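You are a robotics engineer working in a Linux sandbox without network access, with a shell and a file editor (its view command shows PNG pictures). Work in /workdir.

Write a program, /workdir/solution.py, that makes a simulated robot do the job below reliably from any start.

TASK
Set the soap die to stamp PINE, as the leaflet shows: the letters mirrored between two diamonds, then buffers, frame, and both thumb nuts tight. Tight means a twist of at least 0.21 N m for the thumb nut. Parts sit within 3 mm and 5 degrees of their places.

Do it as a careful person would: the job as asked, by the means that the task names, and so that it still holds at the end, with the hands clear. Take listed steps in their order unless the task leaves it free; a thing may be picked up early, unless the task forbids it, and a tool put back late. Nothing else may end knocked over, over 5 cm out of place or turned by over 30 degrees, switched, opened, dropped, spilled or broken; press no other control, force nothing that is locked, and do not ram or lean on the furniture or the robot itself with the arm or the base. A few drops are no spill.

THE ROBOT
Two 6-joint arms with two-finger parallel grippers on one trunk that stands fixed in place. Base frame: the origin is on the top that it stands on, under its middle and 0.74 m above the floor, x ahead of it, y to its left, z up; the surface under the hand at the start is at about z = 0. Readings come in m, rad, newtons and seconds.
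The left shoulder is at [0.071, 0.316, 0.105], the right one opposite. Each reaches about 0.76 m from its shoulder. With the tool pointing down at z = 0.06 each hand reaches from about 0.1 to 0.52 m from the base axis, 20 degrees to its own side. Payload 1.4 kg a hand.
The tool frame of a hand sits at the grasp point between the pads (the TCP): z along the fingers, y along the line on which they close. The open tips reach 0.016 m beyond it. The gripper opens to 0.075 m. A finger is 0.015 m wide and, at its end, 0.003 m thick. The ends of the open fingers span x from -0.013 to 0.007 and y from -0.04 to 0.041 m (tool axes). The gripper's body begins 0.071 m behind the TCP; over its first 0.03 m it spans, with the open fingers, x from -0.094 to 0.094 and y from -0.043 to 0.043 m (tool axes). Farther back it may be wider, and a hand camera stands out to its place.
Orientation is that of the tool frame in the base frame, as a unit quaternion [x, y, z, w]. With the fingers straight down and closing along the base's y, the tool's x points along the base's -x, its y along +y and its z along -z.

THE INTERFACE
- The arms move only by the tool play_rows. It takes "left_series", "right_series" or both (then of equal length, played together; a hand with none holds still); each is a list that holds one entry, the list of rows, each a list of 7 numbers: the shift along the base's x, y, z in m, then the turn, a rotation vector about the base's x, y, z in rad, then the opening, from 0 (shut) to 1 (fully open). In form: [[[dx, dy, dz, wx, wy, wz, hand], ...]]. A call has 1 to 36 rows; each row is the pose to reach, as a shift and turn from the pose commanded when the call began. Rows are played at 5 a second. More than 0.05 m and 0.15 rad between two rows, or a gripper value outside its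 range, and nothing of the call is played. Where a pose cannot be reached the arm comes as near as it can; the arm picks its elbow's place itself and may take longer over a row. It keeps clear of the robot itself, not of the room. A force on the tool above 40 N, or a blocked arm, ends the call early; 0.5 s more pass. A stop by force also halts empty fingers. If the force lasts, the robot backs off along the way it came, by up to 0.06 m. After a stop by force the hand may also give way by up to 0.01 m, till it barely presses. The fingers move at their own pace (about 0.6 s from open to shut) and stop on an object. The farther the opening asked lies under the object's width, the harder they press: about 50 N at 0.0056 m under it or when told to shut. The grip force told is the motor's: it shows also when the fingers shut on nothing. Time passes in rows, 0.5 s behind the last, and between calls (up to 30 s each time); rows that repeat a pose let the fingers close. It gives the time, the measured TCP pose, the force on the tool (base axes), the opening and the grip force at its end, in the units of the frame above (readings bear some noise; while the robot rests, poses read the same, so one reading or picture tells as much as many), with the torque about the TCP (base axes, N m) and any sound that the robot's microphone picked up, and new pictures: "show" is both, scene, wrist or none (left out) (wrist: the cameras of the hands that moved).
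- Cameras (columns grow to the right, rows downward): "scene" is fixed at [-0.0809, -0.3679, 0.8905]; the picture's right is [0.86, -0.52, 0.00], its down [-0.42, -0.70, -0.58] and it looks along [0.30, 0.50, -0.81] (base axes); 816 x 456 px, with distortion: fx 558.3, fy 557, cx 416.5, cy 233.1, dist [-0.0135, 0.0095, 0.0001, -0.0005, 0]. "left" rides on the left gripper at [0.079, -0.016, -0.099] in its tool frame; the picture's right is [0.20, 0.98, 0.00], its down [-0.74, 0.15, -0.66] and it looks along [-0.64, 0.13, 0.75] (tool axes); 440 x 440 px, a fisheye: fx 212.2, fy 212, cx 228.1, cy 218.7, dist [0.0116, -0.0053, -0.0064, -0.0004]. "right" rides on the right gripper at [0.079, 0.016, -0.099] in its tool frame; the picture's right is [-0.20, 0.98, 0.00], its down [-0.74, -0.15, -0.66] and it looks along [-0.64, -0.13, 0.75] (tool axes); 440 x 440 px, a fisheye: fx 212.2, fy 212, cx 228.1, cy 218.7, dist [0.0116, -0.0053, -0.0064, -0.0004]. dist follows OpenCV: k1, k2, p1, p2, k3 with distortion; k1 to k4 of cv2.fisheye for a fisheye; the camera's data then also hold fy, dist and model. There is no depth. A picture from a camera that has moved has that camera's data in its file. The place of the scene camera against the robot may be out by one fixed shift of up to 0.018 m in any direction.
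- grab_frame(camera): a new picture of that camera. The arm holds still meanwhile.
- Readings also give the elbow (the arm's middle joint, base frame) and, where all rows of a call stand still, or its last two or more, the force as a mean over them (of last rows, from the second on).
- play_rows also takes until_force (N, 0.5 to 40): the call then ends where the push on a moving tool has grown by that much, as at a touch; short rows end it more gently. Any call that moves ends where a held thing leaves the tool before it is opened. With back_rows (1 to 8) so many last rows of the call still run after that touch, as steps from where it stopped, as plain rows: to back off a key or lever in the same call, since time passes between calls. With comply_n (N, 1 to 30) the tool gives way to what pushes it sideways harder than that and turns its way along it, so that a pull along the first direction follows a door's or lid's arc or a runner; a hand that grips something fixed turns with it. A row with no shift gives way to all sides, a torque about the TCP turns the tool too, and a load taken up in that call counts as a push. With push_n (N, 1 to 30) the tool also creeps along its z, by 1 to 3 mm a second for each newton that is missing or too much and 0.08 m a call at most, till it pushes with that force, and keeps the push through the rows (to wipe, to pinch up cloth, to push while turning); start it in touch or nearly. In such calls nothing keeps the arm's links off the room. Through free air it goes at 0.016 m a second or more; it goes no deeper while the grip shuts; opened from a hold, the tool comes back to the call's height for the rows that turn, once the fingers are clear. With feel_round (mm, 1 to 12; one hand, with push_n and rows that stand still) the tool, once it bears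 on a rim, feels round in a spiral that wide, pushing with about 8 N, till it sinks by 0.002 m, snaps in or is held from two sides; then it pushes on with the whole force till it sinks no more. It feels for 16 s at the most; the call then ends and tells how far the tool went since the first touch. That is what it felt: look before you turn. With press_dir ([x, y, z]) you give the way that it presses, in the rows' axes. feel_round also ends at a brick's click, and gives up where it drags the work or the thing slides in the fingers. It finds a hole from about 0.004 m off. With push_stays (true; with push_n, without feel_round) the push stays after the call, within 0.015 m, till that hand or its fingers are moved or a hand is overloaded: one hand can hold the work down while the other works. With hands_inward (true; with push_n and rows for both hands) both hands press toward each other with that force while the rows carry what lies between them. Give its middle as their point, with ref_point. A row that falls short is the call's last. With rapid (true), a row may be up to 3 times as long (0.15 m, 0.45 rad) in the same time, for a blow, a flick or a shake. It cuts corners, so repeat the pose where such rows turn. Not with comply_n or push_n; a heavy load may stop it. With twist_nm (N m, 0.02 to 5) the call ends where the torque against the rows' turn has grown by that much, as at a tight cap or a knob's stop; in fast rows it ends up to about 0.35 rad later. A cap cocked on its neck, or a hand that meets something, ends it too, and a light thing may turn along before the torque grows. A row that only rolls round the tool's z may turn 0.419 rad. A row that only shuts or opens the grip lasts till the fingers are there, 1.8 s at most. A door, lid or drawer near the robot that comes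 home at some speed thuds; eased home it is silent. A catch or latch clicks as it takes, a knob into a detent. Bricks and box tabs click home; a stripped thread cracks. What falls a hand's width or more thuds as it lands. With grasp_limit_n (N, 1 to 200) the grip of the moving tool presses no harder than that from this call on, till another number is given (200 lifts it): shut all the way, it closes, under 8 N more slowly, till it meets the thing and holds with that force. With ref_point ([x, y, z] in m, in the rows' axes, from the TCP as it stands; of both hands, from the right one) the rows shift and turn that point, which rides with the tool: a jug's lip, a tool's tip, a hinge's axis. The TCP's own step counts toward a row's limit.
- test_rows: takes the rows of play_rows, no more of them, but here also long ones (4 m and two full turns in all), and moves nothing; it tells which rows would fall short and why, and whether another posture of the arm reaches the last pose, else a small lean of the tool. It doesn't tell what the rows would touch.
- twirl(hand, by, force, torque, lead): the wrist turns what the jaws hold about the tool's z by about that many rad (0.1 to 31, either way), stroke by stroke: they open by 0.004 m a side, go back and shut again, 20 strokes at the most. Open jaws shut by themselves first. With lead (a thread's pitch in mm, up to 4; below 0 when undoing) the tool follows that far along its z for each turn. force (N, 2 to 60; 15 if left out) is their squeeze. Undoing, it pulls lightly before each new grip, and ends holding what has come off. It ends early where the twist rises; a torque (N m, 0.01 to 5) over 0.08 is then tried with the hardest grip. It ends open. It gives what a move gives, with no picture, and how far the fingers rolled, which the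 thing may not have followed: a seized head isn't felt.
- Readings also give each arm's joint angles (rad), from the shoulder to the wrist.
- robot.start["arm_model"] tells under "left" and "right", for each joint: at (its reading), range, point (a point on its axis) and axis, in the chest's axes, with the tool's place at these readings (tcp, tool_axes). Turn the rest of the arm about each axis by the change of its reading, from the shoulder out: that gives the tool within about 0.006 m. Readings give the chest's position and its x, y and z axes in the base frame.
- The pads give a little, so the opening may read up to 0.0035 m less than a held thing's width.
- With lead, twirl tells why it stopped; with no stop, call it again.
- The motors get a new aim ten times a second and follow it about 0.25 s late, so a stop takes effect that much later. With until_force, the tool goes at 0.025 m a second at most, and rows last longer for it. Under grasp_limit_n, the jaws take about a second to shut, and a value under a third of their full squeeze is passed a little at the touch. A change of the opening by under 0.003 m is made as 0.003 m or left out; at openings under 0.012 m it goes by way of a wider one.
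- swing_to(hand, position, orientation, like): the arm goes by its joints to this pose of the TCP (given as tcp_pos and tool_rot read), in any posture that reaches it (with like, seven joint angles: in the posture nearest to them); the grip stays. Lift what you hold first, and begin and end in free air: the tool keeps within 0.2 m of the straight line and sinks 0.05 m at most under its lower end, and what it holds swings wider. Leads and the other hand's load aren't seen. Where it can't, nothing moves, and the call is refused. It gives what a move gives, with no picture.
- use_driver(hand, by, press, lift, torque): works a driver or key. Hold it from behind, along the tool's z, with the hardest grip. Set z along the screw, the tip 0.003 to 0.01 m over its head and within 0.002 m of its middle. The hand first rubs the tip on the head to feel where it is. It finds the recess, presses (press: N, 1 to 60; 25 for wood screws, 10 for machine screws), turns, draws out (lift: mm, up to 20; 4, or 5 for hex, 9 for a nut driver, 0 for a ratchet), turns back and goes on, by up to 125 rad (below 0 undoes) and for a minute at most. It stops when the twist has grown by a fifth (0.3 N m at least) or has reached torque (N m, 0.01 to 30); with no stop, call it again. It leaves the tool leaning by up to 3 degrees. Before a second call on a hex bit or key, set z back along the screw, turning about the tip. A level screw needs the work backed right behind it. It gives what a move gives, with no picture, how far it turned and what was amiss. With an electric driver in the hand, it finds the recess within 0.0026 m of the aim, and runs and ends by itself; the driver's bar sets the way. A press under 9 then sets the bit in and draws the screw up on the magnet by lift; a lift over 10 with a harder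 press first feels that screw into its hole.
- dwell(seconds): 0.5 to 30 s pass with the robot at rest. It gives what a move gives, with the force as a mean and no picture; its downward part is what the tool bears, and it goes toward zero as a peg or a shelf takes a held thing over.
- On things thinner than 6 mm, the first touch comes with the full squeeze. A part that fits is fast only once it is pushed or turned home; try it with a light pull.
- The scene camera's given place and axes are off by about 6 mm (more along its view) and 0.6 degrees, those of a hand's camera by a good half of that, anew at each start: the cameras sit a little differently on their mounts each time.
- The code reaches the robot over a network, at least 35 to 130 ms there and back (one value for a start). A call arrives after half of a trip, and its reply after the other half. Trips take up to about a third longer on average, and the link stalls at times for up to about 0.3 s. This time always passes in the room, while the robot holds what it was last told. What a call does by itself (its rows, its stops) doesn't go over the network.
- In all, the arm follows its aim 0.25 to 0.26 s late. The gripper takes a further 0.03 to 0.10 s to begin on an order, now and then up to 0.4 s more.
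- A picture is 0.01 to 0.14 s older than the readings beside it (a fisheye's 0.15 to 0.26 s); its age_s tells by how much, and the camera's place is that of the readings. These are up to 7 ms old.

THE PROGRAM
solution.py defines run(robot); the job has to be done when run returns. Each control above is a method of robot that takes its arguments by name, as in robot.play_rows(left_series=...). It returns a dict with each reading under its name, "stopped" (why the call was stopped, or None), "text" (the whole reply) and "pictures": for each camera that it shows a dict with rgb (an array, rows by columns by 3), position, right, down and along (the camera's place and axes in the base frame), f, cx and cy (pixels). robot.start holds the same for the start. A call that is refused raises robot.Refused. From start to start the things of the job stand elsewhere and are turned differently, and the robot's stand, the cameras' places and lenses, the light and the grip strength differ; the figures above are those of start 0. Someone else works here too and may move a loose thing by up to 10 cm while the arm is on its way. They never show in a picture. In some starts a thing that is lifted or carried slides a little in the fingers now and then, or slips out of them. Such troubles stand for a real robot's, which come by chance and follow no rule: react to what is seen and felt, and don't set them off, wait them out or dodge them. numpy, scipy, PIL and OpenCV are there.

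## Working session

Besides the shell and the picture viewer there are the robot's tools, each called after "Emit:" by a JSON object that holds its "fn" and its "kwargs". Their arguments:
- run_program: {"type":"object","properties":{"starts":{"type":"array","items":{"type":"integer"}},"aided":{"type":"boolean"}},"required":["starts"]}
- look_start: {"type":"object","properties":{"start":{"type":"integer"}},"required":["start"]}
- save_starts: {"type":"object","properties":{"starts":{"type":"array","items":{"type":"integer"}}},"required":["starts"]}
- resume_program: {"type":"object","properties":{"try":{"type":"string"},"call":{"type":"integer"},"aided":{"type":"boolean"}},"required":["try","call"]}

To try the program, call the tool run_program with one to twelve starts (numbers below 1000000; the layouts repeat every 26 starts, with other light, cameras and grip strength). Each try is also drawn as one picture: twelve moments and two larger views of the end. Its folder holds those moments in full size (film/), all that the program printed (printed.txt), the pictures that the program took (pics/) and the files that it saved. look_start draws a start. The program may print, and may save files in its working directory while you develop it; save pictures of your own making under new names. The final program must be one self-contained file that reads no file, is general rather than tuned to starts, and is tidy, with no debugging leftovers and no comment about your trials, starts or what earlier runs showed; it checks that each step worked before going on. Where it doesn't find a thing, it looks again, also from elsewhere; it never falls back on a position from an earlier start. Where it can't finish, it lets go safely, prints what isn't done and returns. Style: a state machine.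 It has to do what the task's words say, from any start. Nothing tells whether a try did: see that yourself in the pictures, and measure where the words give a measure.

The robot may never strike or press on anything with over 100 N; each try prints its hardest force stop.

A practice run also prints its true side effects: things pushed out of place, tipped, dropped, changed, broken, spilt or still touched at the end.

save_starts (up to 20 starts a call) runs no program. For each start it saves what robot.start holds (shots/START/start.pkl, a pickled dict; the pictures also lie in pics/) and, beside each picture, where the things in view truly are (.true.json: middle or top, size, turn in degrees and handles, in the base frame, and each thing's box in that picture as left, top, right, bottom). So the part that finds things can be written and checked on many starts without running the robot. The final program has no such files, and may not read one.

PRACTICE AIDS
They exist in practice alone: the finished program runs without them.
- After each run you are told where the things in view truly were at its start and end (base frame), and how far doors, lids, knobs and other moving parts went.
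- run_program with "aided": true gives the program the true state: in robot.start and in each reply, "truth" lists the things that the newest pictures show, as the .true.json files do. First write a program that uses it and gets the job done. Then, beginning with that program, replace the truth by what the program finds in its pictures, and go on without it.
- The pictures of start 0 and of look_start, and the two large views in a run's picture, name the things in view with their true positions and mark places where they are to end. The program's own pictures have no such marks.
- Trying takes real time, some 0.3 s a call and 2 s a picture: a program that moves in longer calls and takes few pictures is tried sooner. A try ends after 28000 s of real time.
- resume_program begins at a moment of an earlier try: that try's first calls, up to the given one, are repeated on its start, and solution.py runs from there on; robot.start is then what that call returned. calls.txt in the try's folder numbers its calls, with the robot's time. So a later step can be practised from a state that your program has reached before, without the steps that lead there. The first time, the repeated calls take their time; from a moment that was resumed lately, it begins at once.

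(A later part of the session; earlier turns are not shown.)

```bash
cd /workdir && cat src/70_motion.py src/75_grasps.py
```

```text
# ---------------------------------------------------------------- moving

MOST_ROWS = 36
ROW_SHIFT, ROW_TURN = 0.035, 0.115
TRAVEL_HEIGHT = 0.068
HAND_HULL = np.array([(0, 0.04, 0.016), (0, -0.04, 0.016), (0.11, 0, -0.1)]
                     + [(x, y, -0.071) for x in (-0.094, 0.094) for y in (-0.043, 0.043)])


class Setback(Exception):
    """A step did not work out, and has to be taken up again."""


class Stopped(Setback):
    """A move was ended by the robot before its last row."""


def short_rows(arm, rows):
    """The rows, with more put in between where a step is longer than the robot takes."""
    rows = np.vstack([arm.command, rows])
    tools = arm.chain(rows)[0]
    steps = step_to(tools[:-1], tools[1:])
    parts = np.maximum(np.linalg.norm(steps[:, :3], axis=1) / 0.047, np.linalg.norm(steps[:, 3:], axis=1) / 0.144)
    return np.vstack([np.linspace(a, b, int(n) + 2)[1:] for a, b, n in zip(rows, rows[1:], parts)])


def as_series(arm, rows):
    """Rows of joint commands as the robot takes them: shifts, turns that run on past half a turn, and the grip."""
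    steps = step_to(arm.chain(arm.command)[0], arm.chain(rows)[0])
    for before, turn in zip(steps[:, 3:], steps[1:, 3:]):
        if np.linalg.norm(turn - before) > np.pi:
            turn -= 2 * np.pi * unit(turn)
    return [np.c_[steps, np.full(len(rows), arm.grip / FULL_OPENING)].tolist()]


class Rig:
    """Moves the arms along paths of joint angles, making up for their friction, and takes pictures."""

    def __init__(self, robot):
        self.robot, self.reply = robot, robot.start
        self.arms = [Arm(robot.start, side) for side in SIDES]
        self.take(robot.start)

    def take(self, reply):
        self.reply = reply
        for arm in self.arms:
            arm.read(reply)
        return reply

    def play(self, tracks, **options):
        """Plays rows of joint commands, {arm: rows}."""
        tracks = {arm: short_rows(arm, rows) for arm, rows in tracks.items()}
        length = max(len(rows) for rows in tracks.values())
        for first in range(0, length, MOST_ROWS):
            numbers = np.arange(first, min(first + MOST_ROWS, length))
            batch = {arm: rows[np.minimum(numbers, len(rows) - 1)] for arm, rows in tracks.items()}
            series = {f'{arm.side}_series': as_series(arm, rows) for arm, rows in batch.items()}
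            self.take(self.robot.play_rows(show='none', **series, **options))
            for arm, rows in batch.items():
                arm.command = rows[-1]
            trouble = self.reply['stopped'] or next((key for key in self.reply if 'out of reach' in key), None)
            if trouble:
                for arm in tracks:
                    self.anchor(arm)
                raise Stopped(trouble)

    def anchor(self, arm):
        """Commands the pose at which the arm stands, so that the command is known again."""
        arm.command = np.clip(arm.q, arm.limits[0] + 0.3 * DEG, arm.limits[1] - 0.3 * DEG)
        T = arm.chain(arm.command)[0]
        self.take(self.robot.swing_to(hand=arm.side, position=T[:3, 3].tolist(), like=np.insert(arm.q, 2, 0).tolist(),
                                      orientation=Rotation.from_matrix(T[:3, :3]).as_quat().tolist()))

    def allows(self, arm, path):
        """Whether the robot finds that a path keeps clear of itself."""
        rows = path[np.unique(np.linspace(0, len(path) - 1, MOST_ROWS).round().astype(int))]
        reply = self.robot.test_rows(**{f'{arm.side}_series': as_series(arm, rows)})
        return not any('fall short' in key for key in reply)

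    def rows(self, arm, path, row_shift):
        """Commands that draw the arm along the path: each joint is led by its friction's lag."""
        path = np.vstack([arm.q, path])
        fine = np.vstack([np.linspace(a, b, 9)[:-1] for a, b in zip(path, path[1:])] + [path[-1]])
        tools = arm.chain(fine)[0]
        steps = step_to(tools[:-1], tools[1:])
        effort = np.r_[0, np.cumsum(np.maximum(np.linalg.norm(steps[:, :3], axis=1) / row_shift,
                                               np.linalg.norm(steps[:, 3:], axis=1) / ROW_TURN) + 1e-9)]
        marks = np.linspace(0, effort[-1], int(effort[-1]) + 2)[1:]
        anchor, way, rows = arm.q, np.zeros(6), []
        for q in np.stack([np.interp(marks, effort, joint) for joint in fine.T], 1):
            moving = np.abs(q - anchor) > 0.12 * DEG
            way, anchor = np.where(moving, np.sign(q - anchor), way), np.where(moving, q, anchor)
            rows.append(q + way * FRICTION_LAG - arm.droop)
        return [(arm.command + arm.q - arm.droop) / 2] + rows + 2 * rows[-1:] + [path[-1] - arm.droop]

    def follow(self, paths, row_shift=ROW_SHIFT, **options):
        """Moves each arm in {arm: path} along its path of joint angles. Near full stretch an arm arrives late."""
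        stretched = any(np.min(np.vstack([arm.q, path])[:, 2]) < EASY_ELBOW_BEND - 2 * DEG for arm, path in paths.items())
        self.play({arm: self.rows(arm, path, row_shift) for arm, path in paths.items()}, **options)
        if stretched:
            self.take(self.robot.dwell(seconds=0.6))

    def straight(self, arm, goal, speed=0.008, **options):
        """Moves the tool in a straight line to a nearby pose, by speed metres a row."""
        start = arm.tool
        step = step_to(start, goal)
        count = int(max(np.linalg.norm(step[:3]) / 0.01, np.linalg.norm(step[3:]) / 0.1)) + 1
        path, _ = arm.solve(moved(start, np.linspace(0, 1, count + 1)[1:, None] * step))
        self.follow({arm: path}, speed, **options)
        return path[-1]

    def settle(self, arm, goal, tolerance=0.7 * MM, tries=3, speed=0.008):
        """Nudges the tool till it stands at the goal."""
        for _ in range(tries):
            miss = step_to(arm.tool, goal)
            if np.linalg.norm(miss * [1, 1, 0.5, 0.02, 0.02, 0.03]) < tolerance:
                break
            arm.learn_droop(self.straight(arm, goal, speed))

    def set_grip(self, arm, width, **options):
        arm.grip = float(np.clip(width, 0, FULL_OPENING))
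        self.play({arm: [arm.command] * 4}, **options)

    def lift(self, arm, hull=HAND_HULL):
        self.follow({arm: climb(arm, arm.q, hull)}, 0.012)

    def park(self, arms):
        paths = {arm: route(arm, park_posture(arm)) for arm in arms if np.abs(arm.q - park_posture(arm)).max() > 8 * DEG}
        if paths:
            self.follow(paths)

    def make_room(self, arm):
        self.park([other for other in self.arms if other is not arm])

    def go(self, arm, q, hull=HAND_HULL):
        """Takes an arm to a posture, once the other one is out of the way."""
        self.make_room(arm)
        self.follow({arm: route(arm, q, hull)})
        arm.learn_droop(q)

    def look(self, arm):
        return View(arm, self.robot.grab_frame(camera=arm.side)['pictures'][arm.side])


def lowest(arm, q, hull):
    return apply(arm.tool_at(q), hull)[:, 2].min()


def raised(arm, q, hull, height):
    """The posture q with the shoulder tipped back till the hull's lowest point is at the height."""
    q = q.copy()
    for _ in range(60):
        if lowest(arm, q, hull) >= height:
            break
        q[1] -= 0.6 * DEG
    return q


def climb(arm, q, hull, height=TRAVEL_HEIGHT):
    """A path from q up to the travel height: straight up as far as the arm can go, then tipping back."""
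    rise = height - lowest(arm, q, hull)
    if rise <= 0:
        return [q]
    lifts = np.linspace(0, rise, int(rise / 0.008) + 2)[1:]
    path, reached = arm.solve(shifted(arm.tool_at(q)[None].repeat(len(lifts), 0), np.outer(lifts, Z)), EASY_ELBOW_BEND)
    path = [q] + list(path[:np.argmin(np.r_[reached, False])])
    return path + [raised(arm, path[-1], hull, height - 0.5 * MM)]


def route(arm, q, hull=HAND_HULL, start=None, swing_radius=0.22):
    """A path of joint angles that goes up, across and down to the posture q. For a wide swing the hand is
    first drawn in to the swing radius, which keeps it clear of tall things farther out."""
    up, down = climb(arm, arm.q if start is None else start, hull), climb(arm, q, hull)
    corners = [up[-1], down[-1]]
    ends = arm.tool_at(np.array(corners))[:, :3, 3]
    radii = arm.radius(ends)
    if np.ptp(arm.azimuth(ends)) > 12 * DEG and max(radii) > swing_radius + 0.03:
        inner = arm.solve(polar_pose(arm, 0, swing_radius, 0.1))[0]
        corners[1:1] = [np.r_[corner[0], inner[1:5], corner[5]] for corner, radius in zip(corners, radii)
                        if radius > swing_radius + 0.03]
    across = [raised(arm, between, hull, TRAVEL_HEIGHT - 2 * MM) for a, b in zip(corners, corners[1:])
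              for between in np.linspace(a, b, int(np.abs(b - a).max() / 0.15) + 2)]
    return np.array(up + across + down[::-1])


def polar_pose(arm, azimuth, radius, height, tilt=0.0, roll=0.0):
    """The tool at a bearing and distance from the arm's foot, leaning outward by tilt."""
    turn = flat(*arm.foot[:2], 0, azimuth)
    return turn @ moved(hand_down((radius, 0, height), roll), (0, 0, 0, 0, -tilt, 0))


def park_posture(arm):
    return arm.solve(polar_pose(arm, np.sign(arm.foot[1]) * 30 * DEG, 0.21, 0.12))[0]


def posture(arm, tool):
    q, reached = arm.solve(tool)
    if not reached:
        raise Setback('the pose is out of reach')
    return q


def viewpoint(arm, place, height, roll=0.0):
    """The posture, with the tool as upright as it can be, from which the hand's camera looks at a place."""
    for radius in np.r_[np.arange(max(arm.radius(place), 0.17), 0.169, -0.04), 0.21, 0.25]:
        postures, reached = arm.solve(np.array([
            polar_pose(arm, arm.azimuth(place), radius - (height - 0.02) * np.tan(tilt), height, tilt, roll)
            for tilt in np.arange(0, 44, 4) * DEG]), EASY_ELBOW_BEND)
        if reached.any():
            return postures[np.argmax(reached)]
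    return park_posture(arm)


# ---------------------------------------------------------------- planning grasps

TIP = 0.016
TURNS = np.arange(24) * 15 * DEG
PICK_SPARE, RELEASE_SPARE, LAYING_GAP = 0.02, 0.008, 0.003
SEAT_WEIGHT, RELAY_COST, COST_MARGIN = 2, 3, 6
NEAR, FAR = 0.28, 0.44
# Points of the hand, and how far each has to stay from the axis of the arm's foot.
FOOT_GUARDS = (((0.087, 0.019, -0.109), 0.077), ((-0.034, 0, -0.055), 0.135))


@dataclass(eq=False)
class Holds:
    """Ways to hold a shape: the tool's pose in the shape's axes, the width between the pads, and a cost."""
    T: np.ndarray
    width: np.ndarray
    cost: np.ndarray


def make_holds(half, anchors, ways, leans, depths):
    """The tips reach beyond an anchor by a depth; the tool leans about the line on which the fingers close."""
    holds = list(itertools.product(anchors, turned(*ways), leans, depths))
    T = np.array([shifted(way, anchor * X) @ pose(rot(Y * lean * DEG)) @ hand_down((TIP - depth) * Z, 0)
                  for anchor, way, lean, depth in holds])
    cost = np.array([(anchor / 0.03) ** 2 + (depths[0] - depth) / 0.006 for anchor, _, _, depth in holds])
    return Holds(T, np.round(2 * np.abs(T[:, :3, 1]) @ half, 4), cost + 1 - np.abs(T[:, 1, 1]))


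ALL_LEANS = np.arange(-180, 180, 7.5)
HOLDS = {BUFFER: make_holds(BUFFER.half, [0], [0 * Z, 90 * X], ALL_LEANS, (0.004, 0.001)),
         NUT: make_holds(NUT.half, [0], [0 * Z], ALL_LEANS, (0.0025, -0.0005)),
         FRAME: make_holds(FRAME.half, (0, 0.02, -0.02, 0.04, -0.04, 0.055, -0.055), [0 * Z, 180 * Z],
                           np.arange(-37.5, 38, 7.5), (0.007, 0.002, -0.001)),
         **dict.fromkeys(BLOCKS.values(), make_holds(BLOCK_HALF, [0], np.outer((0, 90, 180, 270), Z), ALL_LEANS, [0.002]))}
UPRIGHT = turned(0 * Z)
ON_ITS_SIDE = {**dict.fromkeys((BUFFER, NUT), turned(90 * Y)),
               **dict.fromkeys(BLOCKS.values(), turned(90 * X, -90 * X, 90 * Y, -90 * Y))}
TIPS = turned(0 * Z, 25 * X, -25 * X, 25 * Y, -25 * Y)


def symmetries(shape):
    """The turns that make no difference to a part."""
    turns = pose(rot(TURNS[:None if shape.round else 1, None] * Z))
    return np.vstack([turns, turns @ turned(180 * X)]) if shape is BUFFER else turns


def resting(shape, T):
    """The poses, moved up or down till the part touches the table."""
    up = np.abs(T[..., 2, :3])
    reach = shape.half[0] * np.hypot(up[..., 0], up[..., 1]) if shape.round else up[..., :2] @ shape.half[:2]
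    return shifted(T, (reach + shape.half[2] * up[..., 2] - T[..., 2, 3])[..., None] * Z)


def hand_points(opening):
    """Points on the fingers and on the gripper's body."""
    sections = np.array(FINGER_SECTIONS[::-1]).T
    fingers = []
    for z in (TIP, 0.008, 0, -0.012, -0.03, -0.056):
        x0, x1, thick = (np.interp(z, sections[0], values) for values in sections[1:])
        fingers += [(x, side * (opening / 2 + y), z) for x in (x0 - 2 * MM, (x0 + x1) / 2, x1)
                    for side in (-1, 1) for y in (0, thick)]
    return np.array(fingers + [(x, y, -0.071) for x in (-0.094, -0.045, 0, 0.045, 0.094) for y in (-0.043, 0, 0.043)])


def clearance(tools, opening, obstacles):
    """The least distances from the hand, at each tool pose, to the obstacles' sides and to the table."""
    points = hand_points(opening) @ np.swapaxes(tools[:, :3, :3], 1, 2) + tools[:, None, :3, 3]
    room = np.full(len(tools), 0.02)
    for body in obstacles:
        near = body.distance(tools[:, :3, 3]) < 0.15
        if near.any():
            room[near] = np.minimum(room[near], body.distance(points[near]).min(1))
    return room, points[..., 2].min(1)


def foot_room(arm, tools):
    """How much nearer to the arm's own foot the hand could come, from each tool pose."""
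    mirror = np.array([1, np.sign(arm.given_mount[1, 3]), 1])
    return np.min([arm.radius(tools[:, :3, :3] @ (mirror * point) + tools[:, :3, 3]) - least
                   for point, least in FOOT_GUARDS], 0)


def tool_costs(arm, tools, opening, obstacles):
    """How awkward each tool pose is for the arm: infinite where it is out of reach or in the way of things."""
    cost = np.full(len(tools), np.inf)
    tilt, inward = np.arccos(np.clip(-tools[:, 2, 2], -1, 1)), foot_room(arm, tools)
    wrist = arm.radius(tools[:, :3, 3] - 0.2 * tools[:, :3, 2])
    live = np.nonzero((tilt < 46 * DEG) & (inward > -0.015) & (wrist < 0.56))[0]
    if len(live):
        room, height = clearance(tools[live], opening, obstacles)
        keep = (room > 0.7 * MM) & (height > 0.7 * MM)
        live, room = live[keep], room[keep]
    if len(live):
        q, reached = arm.solve(tools[live])
        live, room, q = live[reached], room[reached], q[reached]
    if len(live):
        awkward = ((tilt[live] / (20 * DEG)) ** 2 + (q[:, 5] / (95 * DEG)) ** 4 + np.maximum(0, 1 - room / 0.005)
                   + np.maximum(0, 1.5 - inward[live] / 0.008) ** 2
                   + np.maximum(0, (EASY_ELBOW_BEND + 4 * DEG - q[:, 2]) / (3 * DEG)) ** 2)
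        cost[live] = np.where(arm.solve(shifted(tools[live], 0.02 * Z))[1], awkward, np.inf)
    return cost


def hold_costs(arm, places, holds, obstacles, spare, wanted=True):
    """The cost of each wanted hold (rows) at each pose of the part (columns), with the fingers open by spare."""
    cost = np.full((len(holds.T), len(places)), np.inf)
    for width in np.unique(holds.width):
        rows = (holds.width == width) & wanted
        tools = (places[None] @ holds.T[rows, None]).reshape(-1, 4, 4)
        costs = tool_costs(arm, tools, min(width + spare, FULL_OPENING), obstacles)
        for barred in arm.barred:
            costs[np.linalg.norm((tools - barred)[:, :3] * [0.05, 0.05, 0.05, 1], axis=(1, 2)) < 0.02] = np.inf
        cost[rows] = costs.reshape(-1, len(places))
    return cost + holds.cost[:, None] / 2


@dataclass(eq=False)
class Move:
    """One arm takes a part from a pose to a goal: to its seat, or to a place from which it is better taken.
    There it is let go, and comes to lie at the pose rest."""
    cost: float
    arm: Arm
    start: np.ndarray
    hold: np.ndarray
    width: float
    goal: np.ndarray
    rest: np.ndarray = None

    @property
    def final(self):
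        return self.rest is None


@dataclass(eq=False)
class Stage:
    """Goals for a part, how it rests at each, and the cost from there to the end for each arm and hold."""
    goals: np.ndarray
    rests: np.ndarray
    costs: dict


def promising(costs, margin):
    """For each arm in {arm: costs}, which holds come within a margin of the best of all."""
    least = min(cost.min() for cost in costs.values())
    return {arm: cost.min(1) < min(least + margin, np.inf) for arm, cost in costs.items()}


def lays(shape, places, attitudes, tips):
    """Poses in which to let a part go just over the table, level or tipped a little, and how it then rests."""
    rests = resting(shape, (places[:, None] @ attitudes).reshape(-1, 4, 4))
    goals = resting(shape, (places[:, None, None] @ tips @ attitudes[:, None]).reshape(-1, 4, 4))
    return shifted(goals, LAYING_GAP * Z), rests


class Planner:
    """Finds the next move that brings a part to its seat most easily, by way of the table where need be."""

    def __init__(self, scene, body, seat, relays):
        self.scene, self.body, self.shape, self.arms = scene, body, body.shape, scene.rig.arms
        self.relay_cost = RELAY_COST * 2 ** relays
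        self.holds, self.obstacles = HOLDS[self.shape], scene.obstacles(without=body)
        self.starts, self.seats = (T @ symmetries(self.shape) for T in (body.T, seat))
        self.tips = TIPS if lean(body.T) > 20 * DEG else UPRIGHT
        self.picks = {arm: self.costs(arm, self.starts, PICK_SPARE) for arm in self.arms}

    def costs(self, arm, places, spare, wanted=True):
        return hold_costs(arm, places, self.holds, self.obstacles, spare, wanted)

    def cheapest(self, stage):
        moves = []
        for arm, costs in stage.costs.items():
            total = self.picks[arm].min(1)[:, None] + costs
            hold, goal = np.unravel_index(np.argmin(total), total.shape)
            moves.append(Move(total.min(), arm, self.starts[np.argmin(self.picks[arm][hold])], self.holds.T[hold],
                              self.holds.width[hold], stage.goals[goal], None if stage.rests is None else stage.rests[goal]))
        return min(moves, key=lambda move: move.cost)

    def relay(self, after, places, attitudes, wanted, margin=COST_MARGIN):
        """The stage before another one, at which the part is set on the table with one of the wanted holds."""
        goals, rests = lays(self.shape, places, attitudes, self.tips)
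        onward = promising(after.costs, COST_MARGIN)
        later = np.min([self.costs(arm, rests, PICK_SPARE, onward[arm]) + after.costs[arm].min(1)[:, None]
                        for arm in self.arms], (0, 1))
        if self.shape.round and attitudes is UPRIGHT:
            later = np.repeat(later.reshape(-1, len(TURNS)).min(1), len(TURNS))
        later = (later[:, None] + self.relay_cost + 2 * (lean(self.tips) > 0)).ravel()
        keep = later < later.min() + margin
        keep[np.argmin(later)] = True
        return Stage(goals[keep], np.repeat(rests, len(self.tips), 0)[keep],
                     {arm: self.costs(arm, goals[keep], RELEASE_SPARE, wanted[arm]) + later[keep] for arm in self.arms})

    def move(self):
        straight = self.holds.T[:, 2, 2] < -0.999 if self.shape is NUT else True
        seat = Stage(self.seats, None, {arm: SEAT_WEIGHT * self.costs(arm, self.seats, RELEASE_SPARE, straight)
                                        for arm in self.arms})
        best = self.cheapest(seat)
        if self.shape in BLOCKS.values() and lean(self.body.T) > FALLEN:
            # Its glyph can only be read once it stands upright.
            best.cost = np.inf
        if best.cost < self.relay_cost + min(cost.min() for cost in seat.costs.values()):
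            return best
        for stage in self.relays(seat):
            best = min(best, self.cheapest(stage), key=lambda move: move.cost)
            if np.isfinite(best.cost):
                break
        return best if np.isfinite(best.cost) else None

    def relays(self, seat):
        """Stages on the table, the handiest first: upright near the arms, upright farther out, and by way of a side."""
        free, takes = self.scene.free_places(self.shape, self.body), promising(self.picks, 3 * COST_MARGIN)
        if not len(free) or not any(take.any() for take in takes.values()):
            return
        near = handy_places(self.scene, free, NEAR)
        yield self.relay(seat, near, UPRIGHT, takes)
        yield self.relay(seat, handy_places(self.scene, free, FAR), UPRIGHT, takes, np.inf)
        if self.shape in ON_ITS_SIDE:
            self.tips = TIPS
            upright_stage = self.relay(seat, near, UPRIGHT, dict.fromkeys(self.arms, True))
            yield self.relay(upright_stage, near, ON_ITS_SIDE[self.shape], takes)


def plan_put_down(scene, carried):
    """The easiest move that puts a held part on the table, or None."""
    arm, shape = carried.arm, carried.shape
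    free, hold = scene.free_places(shape), Holds(inv(carried.T)[None], np.array([carried.width]), np.zeros(1))
    ways = ((UPRIGHT, UPRIGHT), (UPRIGHT, TIPS), (ON_ITS_SIDE.get(shape, UPRIGHT), TIPS)) if len(free) else ()
    for (attitudes, tips), radius in itertools.product(ways, (NEAR, FAR)):
        goals, rests = lays(shape, handy_places(scene, free, radius), attitudes, tips)
        costs = hold_costs(arm, goals, hold, scene.obstacles(), RELEASE_SPARE)[0]
        best = np.argmin(costs)
        if np.isfinite(costs[best]):
            return Move(costs[best], arm, carried.body.T, hold.T[0], carried.width, goals[best], rests[best // len(tips)])


def handy_places(scene, places, radius):
    """Of the free places, those at a few spots that lie at about this radius from one arm or from both."""
    spots, chosen = np.unique(places[:, :3, 3], axis=0), []
    left, right = (np.maximum(np.abs(arm.radius(spots) - radius) - 0.05, 0) for arm in scene.rig.arms)
    for trouble, count in ((left + right, 4), (left, 7), (right, 10)):
        for spot in spots[np.argsort(trouble + 0.1 * np.linalg.norm(spots - scene.die.place, axis=1))]:
            if len(chosen) < count and all(np.linalg.norm(spot - other) > 0.03 for other in chosen):
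                chosen.append(spot)
    return places[(places[:, None, :3, 3] == np.reshape(chosen, (-1, 3))).all(-1).any(-1)]


class Search:
    """Guesses at how far a seat lies from where it was seen; each miss rules out those that would have fitted."""

    def __init__(self, shape, axes):
        reach = 0 if shape.round else STUD_X if shape is FRAME else shape.half[0]
        self.ends = np.outer((-1, 1), reach * axes[:, 0])
        scatter = np.random.default_rng(0).standard_t(4, (1500, 6))
        self.guesses = scatter * [0.8 * MM, 0.8 * MM, 0, 0, 0, 0.25 * DEG if shape is FRAME else 0]
        self.guesses[0] = 0
        self.weights = np.ones(len(self.guesses))

    def fits(self, tried):
        """For each guess (columns), how likely a part at each tried offset (rows) is to go in."""
        off = tried[:, None] - self.guesses
        worst = np.max([np.linalg.norm((off[..., :3] + np.cross(off[..., 3:] * Z, end))[..., :2], axis=-1)
                        for end in self.ends], 0)
        return 1 / (1 + (worst / (1.1 * MM)) ** 4)

    def best(self):
        return self.guesses[np.argmax(self.fits(self.guesses[:300]) @ self.weights)]

    def missed(self, tried):
        self.weights *= 1 - 0.85 * self.fits(tried[None])[0]
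```

```bash
cd /workdir && cat src/80_scene.py src/85_hands.py
```

```text
# ---------------------------------------------------------------- knowing the scene

LANDMARKS = ((DIE, find_die, DIE_TOP), (FRAME, find_frame, 0.017), (TRAY, find_tray, 0.006))
PEG_PLACES = (-0.084, -0.028, 0.028, 0.084)
LEAFLET_GAP = 0.065


class Scene:
    """What is known of the things on the table, and the overviews it is known from."""

    def __init__(self, rig):
        self.rig = rig
        self.calibration = Calibration(rig.arms)
        self.views = [View(arm, rig.reply['pictures'][arm.side]) for arm in rig.arms]
        self.marks = {}
        self.board = self.leaflet = None
        self.loose, self.seated, self.phantoms, self.clutter = [], [], [], []

    @property
    def die(self):
        return self.marks[DIE]

    @property
    def studs(self):
        return [Body(STUD, self.die.T @ flat(x, 0, DIE_TOP + STUD.half[2])) for x in (-STUD_X, STUD_X)]

    def nearest_arm(self, place):
        return min(self.rig.arms, key=lambda arm: arm.radius(place))

    def obstacles(self, without=None):
        bodies = [self.die, self.leaflet] + self.studs + self.loose + self.seated
        if TRAY in self.marks:
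            bodies.append(self.marks[TRAY])
        if self.board:
            bodies += [self.board] + [Body(PEG, self.board.T @ flat(x, 0, 0.004)) for x in PEG_PLACES]
        return [body for body in bodies if body is not without]

    def blockers(self):
        return [body for body in self.obstacles() if body.sure]

    def home(self, shape):
        """Where parts of a shape are kept, if that is known."""
        stand = self.board if shape.round else self.marks.get(FRAME if shape is FRAME else TRAY)
        return stand.place if stand else None

    def before_leaflet(self, place):
        """The place, drawn forward if the hand could not be over it for the leaflet."""
        foot = upright(self.leaflet.T @ flat(0, *-LEAFLET.half[1:]), 0)
        x, y, z = apply(inv(foot), place)
        return apply(foot, (x, min(y, max(0, 2 * (abs(x) - LEAFLET.half[0] - LEAFLET_GAP)) - LEAFLET_GAP), z))

    def overview(self, arm):
        self.views.append(self.rig.look(arm))
        return self.views[-1]

    def learn_cameras(self):
        for arm in self.rig.arms:
            views = [view for view in self.views if view.arm is arm]
            arm.white = table_white(views)
            self.calibration.tips[arm] = views[0], find_finger_tips(views)
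        self.calibrate()
        for view in self.views:
            view.forget_pixels()

    def calibrate(self, rounds=3):
        self.calibration.solve(rounds)
        for view in self.views:
            view.update()

    def find_landmarks(self, views):
        """Looks for the die, the frame and the tray, and learns the arms' errors from them."""
        for shape, find, height in LANDMARKS:
            sightings = [(view, found) for view in views for found in [find(view)] if found and found.good(0.6, 100)]
            sightings.sort(key=lambda sighting: -sighting[1].support ** 3 * sighting[1].count)
            seen = [inv(view.camera) @ found.T for view, found in sightings]
            for (view, _), in_camera in zip(sightings, seen):
                T = view.camera @ in_camera
                mark = self.marks.setdefault(shape, Body(shape, upright(T, height)))
                quarters = np.round(wrap(heading(mark.T) - heading(T)) / (np.pi / 2))
                found = fit(shape, T @ flat(yaw=quarters * np.pi / 2), [view], LOOSE, reaches=(5, 3, 2))
                if found.good(0.6, 90) and np.linalg.norm(found.T[:3, 3] - mark.place) < 0.05:
                    self.calibration.add(view, mark, found)
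                    self.calibrate(2)

    def sight_landmarks(self, view):
        """Learns the arm's errors from the landmarks in a view, and tells which those are."""
        seen = []
        for shape, mark in self.marks.items():
            if np.linalg.norm(view.eye - mark.place) < 0.45:
                found = fit(shape, mark.T, [view], LOOSE, (), (10, 6, 3, 2, 2))
                if found.good(0.62, 90):
                    self.calibration.add(view, mark, found)
                    seen.append(mark)
        self.calibrate(1)
        return seen

    def die_in(self, view, blockers=()):
        """The die's pose as this view has it, which is the one to aim at from here."""
        found = fit(DIE, self.die.T, [view], spread((4, 4, 0.15), (0.08, 0.08, 1.5)),
                    self.studs + self.seated + list(blockers), (5, 3, 2, 2))
        return found.T if found.good(0.5, 40) else self.die.T

    def note(self, body):
        """Keeps a sighting of a loose part, in place of what was thought to lie there."""
        known = self.seated + ([] if body.sure else self.phantoms)
        if any(other.shape is body.shape and np.linalg.norm(body.place - other.place) < 0.012 for other in known):
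            return
        if self.leaflet.hides(self.die.place + 0.1 * Z, body.place):
            return
        same = [other for other in self.loose if np.linalg.norm((body.place - other.place)[:2]) < 0.018
                or (other.shape is body.shape is FRAME)]
        if body.sure or not same:
            self.loose = [other for other in self.loose if other not in same] + [body]

    def forget(self, body):
        self.loose = [other for other in self.loose if other is not body]

    def weed(self, view):
        """Forgets the loose parts that a view should show and does not."""
        for body in self.loose:
            if body.sure and np.linalg.norm(body.place - view.eye) < 0.3:
                found = fit(body.shape, body.T, [view], spread((3, 3, 1), 2), self.obstacles(without=body), (5, 3, 2))
                if found.count > 50 and found.support < 0.33:
                    self.forget(body)

    def scan(self, view, shapes):
        """Notes the loose parts of these shapes that a view shows."""
        if any(shape in BLOCKS.values() for shape in shapes):
            for body in find_blocks(view, view.ahead, 0.16):
                if np.linalg.norm(body.place - view.eye) < 0.33:
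                    self.note(self.stood_in_tray(body, view))
        if FRAME in shapes:
            found = find_frame(view)
            if found and found.good(0.6, 100):
                self.note(Body(FRAME, set_down(FRAME, found, [view], ()).T))
        for shape in {BUFFER, NUT} & set(shapes):
            others = [self.leaflet] + [body for body in self.obstacles() if body.shape in BLOCKS.values()]
            for place in round_places(view, shape):
                if np.linalg.norm(place - view.eye) < 0.5 and not any(body.hides(view.eye, place, 4 * MM) for body in others):
                    found = fit_round(shape, place, [view])
                    if found.good(0.55, 40) and -0.002 < found.T[2, 3] < 0.07 and has_colour(view, shape, found.T):
                        self.note(Body(shape, found.T, sure=False))

    def scan_fallen(self, view, shape):
        """Notes bare brass that no known part accounts for, as a block of this shape that has fallen over."""
        brass = [body for body in self.loose + self.seated if body.shape not in (BUFFER, FRAME)]
        for place in bare_places(view, view.ahead, 0.16):
            ray = place - view.eye
            if np.linalg.norm(ray) < 0.3 and not any(body.hides(view.eye, place + 0.3 * ray, 4 * MM) for body in brass):
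                self.note(Body(shape, pose(rot(90 * DEG * Y), place - 0.012 * Z), sure=False))

    def stood_in_tray(self, block, view):
        """A block that is seen standing within the tray is on the tray's floor, which settles its pose."""
        tray = self.marks.get(TRAY)
        if tray and tray.distance(block.place * [1, 1, 0] + tray.place * Z) < 0:
            found = fit_level(block.shape, block.T, TRAY_FLOOR + BLOCK_HALF[2], [view])
            if found.good(0.55, 60):
                return Body(block.shape, found.T)
        return block

    def find_stands(self, views):
        """Looks for the tray and the peg board, which may have been moved."""
        tray = best_fit(found for found in map(find_tray, views) if found and found.good(0.6, 100))
        if tray:
            self.marks[TRAY] = Body(TRAY, upright(tray.T, TRAY.half[2]))
        board = best_fit(found for found in map(find_board, views) if found and found.good(0.6, 100)
                         and all(body.distance(found.T[:3, 3]) > 0.02 for body in self.marks.values()))
        if board:
            self.board = Body(BOARD, upright(board.T, BOARD.half[2]))

    def free_places(self, shape, without=None):
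        """Upright poses on the table at which a part and the fingers round it are clear of everything."""
        corner, cell = np.array([0.0, -0.6]), 0.01
        cells = np.dstack([corner + cell * np.moveaxis(np.indices((56, 121)), 0, -1), np.zeros((56, 121))])
        free = np.any([shows_table(view, cells) & view.sees(cells) for view in self.views], 0)
        free &= (self.leaflet.distance(cells) > 0.04) & ~self.leaflet.hides(self.die.place, cells)
        free &= np.min([np.linalg.norm(cells, axis=-1)] + [arm.radius(cells) for arm in self.rig.arms], 0) > 0.12
        for body in self.obstacles(without) + self.clutter:
            free &= body.distance(cells + min(body.place[2], 0.03) * Z) > 0.004
        room = cell * cv2.distanceTransform(np.pad(free, 1).astype(np.uint8), cv2.DIST_L2, 5)[1:-1, 1:-1]
        spots = cells[::2, ::2][room[::2, ::2] > 0.046] + shape.half * Z
        places = pose(np.tile(rot(TURNS[:, None] * Z), (len(spots), 1, 1)), np.repeat(spots, len(TURNS), 0))
        along = np.linspace(-1, 1, 7)[:, None] * (shape.half[0] - shape.half[1]).clip(0)
        index = np.round((places[:, None, :2, 3] + along * places[:, None, :2, 0] - corner) / cell).astype(int)
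        index = index.clip(0, np.array(room.shape) - 1)
        return places[room[index[..., 0], index[..., 1]].min(1) > 0.042]


# ---------------------------------------------------------------- a part in the hand, and a hand on a nut

GRIP_FORCE = {BUFFER: 15}
HARDEST_GRIP = 200
SLIDES = ((0, 0, 0), (0, 4, 0), (4, 0, 0), (-4, 0, 0), (0, 2, 10), (0, 2, -10))
ROLLS = np.arange(-105, 106, 15) * DEG
TURNING_HEIGHT, TURNING_OPENING = 0.0615, 0.046


class Carried:
    """A part between the fingers of an arm; T is its pose in the tool's axes."""

    def __init__(self, arm, shape, width, T):
        self.arm, self.shape, self.width = arm, shape, width
        self.gripped = self.T = T

    @property
    def present(self):
        return abs(self.arm.opening - self.width) < 0.005

    @property
    def body(self):
        return Body(self.shape, self.arm.tool @ self.T)

    @property
    def hull(self):
        corners = np.array(list(itertools.product((-1, 1), repeat=3))) * self.shape.half
        return np.vstack([HAND_HULL, apply(self.T, corners)])

    def sight(self, view, blockers):
        """Finds in a view how the part sits in the hand, also where it has slid between the fingers."""
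        if not self.present:
            raise Setback('the part has slipped out')
        axes, guess = view.tool[:3, :3], view.tool @ self.gripped
        found = fit(self.shape, guess, [view], spread((0.8, 0.4, 0.5), (0.6, 1.2, 0.6), axes), blockers, (4, 2, 2))
        slid = max((fit(self.shape, guess, [view], spread((5, 0.4, 5), (0.6, 10, 0.6), axes), blockers, (7, 4, 2, 2),
                        moved(guess, np.r_[axes @ (x * MM, 0, z * MM), axes[:, 1] * turn * DEG]))
                    for x, z, turn in SLIDES), key=lambda other: other.support)
        best = slid if slid.support > found.support + 0.08 and slid.count > 0.6 * found.count else found
        before, after = (view.project(apply(T, self.shape.edges[:, :3])) for T in (guess, best.T))
        if np.linalg.norm(after - before, axis=1).mean() > 2:
            found, self.gripped = best, inv(view.tool) @ best.T
        self.T = inv(view.tool) @ found.T

    def hangs_lower(self, depth):
        """Takes in a felt height: the part lies that much lower, on the line along which the camera sees it."""
        ray = self.T[:3, 3] - self.arm.mount()[:3, 3]
        self.gripped = self.T = shifted(self.T, ray * depth / -(self.arm.tool[2, :3] @ ray))


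class Turner:
    """A hand over a stud that rolls about it, as far as the arm lets it; a greater roll tightens the nut."""

    def __init__(self, rig, arm, stud, tool):
        self.rig, self.arm = rig, arm
        self.stud = flat(*stud[:2])
        self.roll = wrap(arm.azimuth(stud) - heading(tool) - np.pi)
        self.base = flat(yaw=self.roll) @ inv(self.stud) @ tool
        path, reached = arm.solve(self.tools(ROLLS))
        free = [ok and rig.allows(arm, route(arm, q)) for q, ok in zip(path, reached)]
        runs = [list(run) for ok, run in itertools.groupby(range(len(ROLLS)), free.__getitem__) if ok]
        self.first, self.last = ROLLS[max(runs, key=len, default=[0])][[0, -1]]

    def tools(self, rolls, press=0.0):
        return shifted(self.stud @ pose(rot(-np.multiply.outer(rolls, Z))) @ self.base, -press * Z)

    def roll_to(self, roll, press=0.0, **options):
        path, _ = self.arm.solve(self.tools(np.linspace(self.roll, roll, 21)[1:], press))
        try:
            self.rig.follow({self.arm: path}, **options)
        finally:
            self.roll = wrap(self.arm.azimuth(self.stud[:3, 3]) - heading(self.arm.tool) - np.pi)

    def nudge(self, angle, press=0.0):
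        """Rolls on a little, and tells the twist that the wrist then reads."""
        self.roll = min(self.roll + angle, self.last)
        self.rig.play({self.arm: [self.arm.solve(self.tools(self.roll, press))[0] - self.arm.droop] * 2})
        return self.rig.reply[f'{self.arm.side}_wrist_torque'][2]

    def open(self):
        self.rig.set_grip(self.arm, TURNING_OPENING)

    def shut(self):
        self.rig.set_grip(self.arm, 0, grasp_limit_n=HARDEST_GRIP)
        if abs(self.arm.opening - 2 * NUT.half[0]) > 0.004:
            raise Setback('the nut is not between the fingers')
```

```bash
cd /workdir && sed -n 1,310p src/90_job.py
```

```text
# ---------------------------------------------------------------- the job

POCKET_PITCH, POCKET_DEPTH = 0.026, 0.008
FRAME_BED = DIE_HEIGHT + 2 * BUFFER.half[2]
NUT_BED = FRAME_BED + 2 * FRAME.half[2]
THREAD_LENGTH = 0.009
SEATING_TWIST, TIGHT_TWIST = 0.18, 0.33
DAB_DEPTH, TOUCH_GIVE, CAUGHT_DEPTH, SUNK_DEPTH = 0.0065, 0.0005, 0.0013, 0.0037
SIDEWAYS = np.array([1, 1, 0, 0, 0, 1])
MOST_TRIES, MOST_RELAYS, MOST_DABS, MOST_TURNS = 12, 8, 12, 12
SURVEY_BEARINGS = ((20, -50), (-10, 0), (-50, 48))
SWEEP = ((0, 0, 0.14, 0, -85), (8, -0.03, 0.09, 0, -45), (-8, 0.04, 0.12, 12, 0), (0, 0, 0.09, 0, 50), (0, 0, 0.13, 0, 90))
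BOTH_WAYS_UP = (BLOCKS['I'], BLOCKS['N'], BLOCKS['diamond'], FRAME)


@dataclass(eq=False)
class Step:
    """A part and its seat: x along the die, the heights of its foot there and where it first meets the die."""
    name: str
    shape: Shape
    x: float
    bed: float
    entry: float
    body: Body = None
    tight: bool = False
    wants_all_parts: bool = True
    tries: int = 0
    relays: int = 0

    @property
    def rim(self):
        return self.entry - self.bed

    def seat(self, die):
        return die @ flat(self.x, 0, self.bed + self.shape.half[2] - DIE_TOP)

    def turn(self, T, die):
        """How far a part at this pose is turned from the way that it is to face."""
        period = np.pi if self.shape in BOTH_WAYS_UP else 2 * np.pi
        return 0 if self.shape.round else wrap(heading(T) - heading(die), period)

    def takes(self, T, die):
        """Whether a part at this pose is on the seat; a loose nut may be anywhere on its thread."""
        x, y, z = T[:3, 3] - self.seat(die)[:3, 3]
        highest = 2.5 * MM + (THREAD_LENGTH if self.shape is NUT and not self.tight else 0)
        return np.hypot(x, y) < 3 * MM and -3 * MM < z < highest and np.hypot(lean(T), self.turn(T, die)) < 6 * DEG


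def leaflet_steps(word='PINE'):
    def block(name, pocket):
        return Step(f'{name} in pocket {pocket + 1}', BLOCKS[name], (pocket - 2.5) * POCKET_PITCH,
                    DIE_HEIGHT - POCKET_DEPTH, DIE_HEIGHT)

    studs = (('left', -STUD_X), ('right', STUD_X))
    return ([block(letter, 4 - k) for k, letter in enumerate(word)] + [block('diamond', k) for k in (0, 5)]
            + [Step(f'{side} buffer', BUFFER, x, DIE_HEIGHT, STUD_TOP) for side, x in studs]
            + [Step('frame', FRAME, 0, FRAME_BED, STUD_TOP)]
            + [Step(f'{side} thumb nut', NUT, x, NUT_BED, STUD_TOP) for side, x in studs])


class Job:
    """A state machine: each state does one thing, checks it, and returns the next state."""

    def __init__(self, robot):
        self.rig = Rig(robot)
        self.scene = Scene(self.rig)
        self.steps = leaflet_steps()
        # Tightening one nut eases the frame under the other, so the first is tried again.
        self.to_tighten = self.steps[-2:] + self.steps[-2:-1]
        self.step = self.steps[0]
        self.ready = self.examined = self.quitting = False
        self.part = self.move = self.carried = self.target = self.drift = self.turner = self.clue = None
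        self.type_heading = self.turns = 0

    def run(self):
        state = self.survey
        while state:
            state = self.advance(state)

    def advance(self, state):
        try:
            return state()
        except (Setback, self.rig.robot.Refused) as trouble:
            print(f'{self.step.name}: {trouble}')
            self.step.tries += 1
            self.quitting |= self.step.tries >= MOST_TRIES
            if self.step.tries < MOST_TRIES + 3:
                return self.recover
            return self.report if state == self.let_go else self.let_go

    # ---- getting to know the table

    def survey(self):
        rig, scene = self.rig, self.scene
        roll, known = (0, 40, -40)[self.step.tries % 3] * DEG, len(scene.views) if self.step.tries else 0
        for arm in rig.arms:
            arm.grip = FULL_OPENING
        for bearings in SURVEY_BEARINGS:
            rig.follow({arm: route(arm, posture(arm, polar_pose(arm, bearing * DEG, 0.22, 0.18, 10 * DEG, roll)))
                        for arm, bearing in zip(rig.arms, bearings)})
            for arm in rig.arms:
                scene.overview(arm)
        rig.park(rig.arms)
        scene.learn_cameras()
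        scene.find_landmarks(scene.views[known:])
        if DIE not in scene.marks:
            raise Setback('the die is not to be seen')
        return self.learn_arms

    def learn_arms(self):
        """Each arm looks at a landmark from several postures, which shows how it is off its readings."""
        scene = self.scene
        for arm in self.rig.arms:
            marks = sorted(scene.marks.values(), key=lambda mark: arm.radius(mark.place))
            mark = scene.die if scene.nearest_arm(scene.die.place) is arm else marks[0]
            azimuth, radius = arm.azimuth(mark.place), np.clip(arm.radius(mark.place), 0.22, 0.33)
            seen = []
            for turn, out, height, tilt, roll in SWEEP:
                self.rig.go(arm, posture(arm, polar_pose(arm, azimuth + turn * DEG, radius + out, height,
                                                         tilt * DEG, roll * DEG)))
                seen += scene.sight_landmarks(scene.overview(arm))
            if seen.count(mark) < 2 and arm.radius(mark.place) < 0.45:
                del scene.marks[mark.shape]
                raise Setback(f'the {mark.shape.name} is not where it was')
        return self.tie_arms

    def tie_arms(self):
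        """Each arm looks from above at every landmark within its reach, so that both agree on places."""
        rig, scene = self.rig, self.scene
        scene.leaflet = find_leaflet(scene.views, scene.die.T)
        for arm in rig.arms:
            rig.make_room(arm)
            for mark in sorted(scene.marks.values(), key=lambda mark: arm.azimuth(mark.place)):
                place = scene.before_leaflet(mark.place)
                for back, height, roll in ((0.06, 0.18, -35), (0, 0.12, 35)) * bool(arm.radius(place) < 0.64):
                    q = viewpoint(arm, place + back * unit(arm.foot - place), height, roll * DEG)
                    if rig.allows(arm, route(arm, q)):
                        rig.go(arm, q)
                        scene.find_landmarks([scene.overview(arm)])
        scene.calibrate()
        scene.leaflet = find_leaflet(scene.views, scene.die.T)
        return self.take_stock

    def take_stock(self):
        scene = self.scene
        if FRAME in scene.marks:
            scene.note(Body(FRAME, scene.marks[FRAME].T))
        scene.find_stands(scene.views)
        if TRAY in scene.marks:
            for roll in (-40, 40):
                scene.scan(self.look_at(scene.home(self.step.shape), 0.13, roll), BLOCKS.values())
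        for view in scene.views:
            scene.scan(view, (BUFFER, NUT))
        self.type_heading = next((heading(body.T) for body in scene.loose if body.shape.name in 'EL'), 0)
        self.ready = True
        return self.choose

    def look_at(self, place, height, roll):
        """A picture of a place, with the hand rolled less than asked where the robot itself is in the way."""
        rig, arm = self.rig, self.scene.nearest_arm(place)
        arm.grip = FULL_OPENING
        rig.make_room(arm)
        postures = (viewpoint(arm, place, height, share * roll * DEG) for share in (1, 0.5, 0))
        rig.go(arm, next((q for q in postures if rig.allows(arm, route(arm, q))), park_posture(arm)))
        return rig.look(arm)

    # ---- finding the next part

    def choose(self):
        step = next((step for step in self.steps if not step.body), None)
        if step:
            self.step = step
            return self.locate
        if self.to_tighten:
            self.step = self.to_tighten[0]
            return self.reach_nut
        return self.finish

    def candidates(self):
        return [body for body in self.scene.loose if body.shape is self.step.shape]

    def short_of_parts(self):
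        """A part that has gone astray is looked for at once, even if its twin would do, lest it lie in the way."""
        needed = sum(step.shape is self.step.shape and not step.body for step in self.steps)
        return len(self.candidates()) < (needed if self.step.wants_all_parts else 1)

    def locate(self):
        if self.short_of_parts():
            return self.search
        near = (self.step.seat(self.scene.die.T) if self.clue is None else self.clue)[:3, 3]
        self.part = min(self.candidates(), key=lambda body: np.linalg.norm(body.place - near))
        if not self.part.sure:
            return self.examine_block if self.part.shape in BLOCKS.values() else self.examine
        return self.accept if self.step.takes(self.part.T, self.scene.die.T) else self.plan

    def lookouts(self):
        """Places to look at, each with a height and a roll: where the part last was, where it is kept,
        round both, and then all over the table."""
        spots = [None if self.clue is None else self.clue[:3, 3], self.scene.home(self.step.shape)]
        spots = [spot for spot in spots if spot is not None]
        yield from ((spot, height, roll) for spot in spots for height, roll in ((0.17, 0), (0.13, -60), (0.13, 60)))
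        yield from ((spot + np.r_[offset, 0], 0.15, 0) for spot in spots for offset in circle(0.09, corners=4))
        for arm in self.rig.arms:
            for radius, bearings in ((0.2, (25, -15, -60)), (0.36, (-45, -15, 10))):
                for bearing in np.sign(arm.foot[1]) * np.array(bearings) * DEG:
                    yield polar_pose(arm, bearing, radius, 0)[:3, 3], 0.16, (-40, 40)[self.step.tries % 2]

    def search(self):
        scene = self.scene
        for place, height, roll in self.lookouts():
            view = self.look_at(scene.before_leaflet(place), height, roll)
            scene.weed(view)
            scene.find_stands([view])
            scene.scan(view, [self.step.shape])
            if self.short_of_parts() and self.step.shape in BLOCKS.values():
                scene.scan_fallen(view, self.step.shape)
            if not self.short_of_parts():
                self.examined = True
                return self.locate
        scene.phantoms.clear()
        self.step.tries += 2
        self.step.wants_all_parts = False
        raise Setback('the part is not to be seen')

    def look_closely(self, sides, out=0.0):
        """Pictures of the part from these sides, in degrees from that of the arm's foot, and this much farther out."""
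        place = self.part.place
        inward = self.scene.nearest_arm(place).azimuth(place) + np.pi
        spots = [place + out * rot(Z * (inward + side * DEG)) @ X for side in sides]
        return [self.look_at(self.scene.before_leaflet(spot), 0.088, np.clip(side, -100, 100))
                for spot, side in zip(spots, sides)]

    def examine(self):
        """Looks closely at a round part or the frame, to see how it lies."""
        part, shape = self.part, self.part.shape
        self.scene.forget(part)
        views, blockers = self.look_closely((-45, 45)), self.scene.blockers()
        if shape is FRAME:
            return self.judge(shape, fit_leaning(shape, part.T, views, blockers))
        places = [place for view in views for place in round_places(view, shape)]
        place = min(places, key=lambda place: np.linalg.norm(place - part.place), default=part.place)
        found = fit_round(shape, place, views, blockers)
        return self.judge(shape, found, any(has_colour(view, shape, found.T) for view in views))

    def examine_block(self):
        """Looks closely at a block and reads its glyph; if none shows on top, looks at it from all round."""
        part = self.part
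        self.scene.forget(part)
        views, blockers = self.look_closely((-45, 45)), self.scene.blockers()
        for block in (block for view in views for block in find_blocks(view, part.place, 0.03)):
            if np.linalg.norm(block.place - part.place) < 0.02:
                return self.judge(block.shape, fit_leaning(block.shape, block.T, views, blockers))
        views += self.look_closely((50, 150, -50, -150), 0.065)
        return self.judge(part.shape, fit_fallen(part.shape, part.T, views, blockers))

    def judge(self, shape, found, plausible=True):
        """Keeps what was found at the examined part's place, and remembers it if that is not the part."""
        if plausible and found.good(0.48, 60):
            self.scene.note(Body(shape, found.T))
        if not any(np.linalg.norm(body.place - self.part.place) < 0.012 for body in self.candidates()):
            self.scene.phantoms.append(self.part)
        self.examined = True
        return self.locate

    # ---- picking it up

    def plan(self):
        scene, part = self.scene, self.part
        if part.shape in BOTH_WAYS_UP:
            way = heading(scene.die.T) if part.shape is FRAME else self.type_heading
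            if np.cos(heading(part.T) - (way if self.clue is None else heading(self.clue))) < 0:
                part.T = part.T @ flat(yaw=np.pi)
        self.move = self.allowed_move(lambda: Planner(scene, part, self.step.seat(scene.die.T), self.step.relays).move())
        if not self.move:
            self.lose_part()
            self.step.wants_all_parts = False
            scene.loose = [body for body in scene.loose if body.sure or np.linalg.norm(body.place - part.place) > 0.1]
            raise Setback('there is no way to take the part')
        part.T = self.move.start
        return self.reach

    def allowed_move(self, planner):
        """The first of a planner's moves at whose ends the arm keeps clear of the robot itself."""
        for move in itertools.islice(iter(planner, None), 20):
            self.rig.make_room(move.arm)
            ends = [move.goal] if self.carried else [move.start, move.goal]
            refused = [end @ move.hold for end in ends
                       if not self.rig.allows(move.arm, route(move.arm, posture(move.arm, end @ move.hold)))]
            if not refused:
                return move
            move.arm.barred += refused
        for arm in self.rig.arms:
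            arm.barred.clear()

    def lose_part(self):
        self.scene.forget(self.part)
        self.clue = self.part.T

    def sight_part(self, shift_mm, reaches):
        """Sharpens the pose of the part that is to be taken with a new picture."""
        part, view = self.part, self.rig.look(self.move.arm)
        level = lean(part.T) < 3 * DEG
        prior = spread((shift_mm, shift_mm, 0.5), (0.5, 0.5, 4)) if level else spread((shift_mm, shift_mm, 1.5), 3)
        found = fit(part.shape, part.T, [view], prior, self.scene.obstacles(without=part), reaches)
        astray = np.linalg.norm(found.T[:3, 3] - part.place) > (0.015 if self.examined else 0.006)
        if astray or not found.good(0.45, 20):
            self.lose_part()
            self.scene.weed(view)
```

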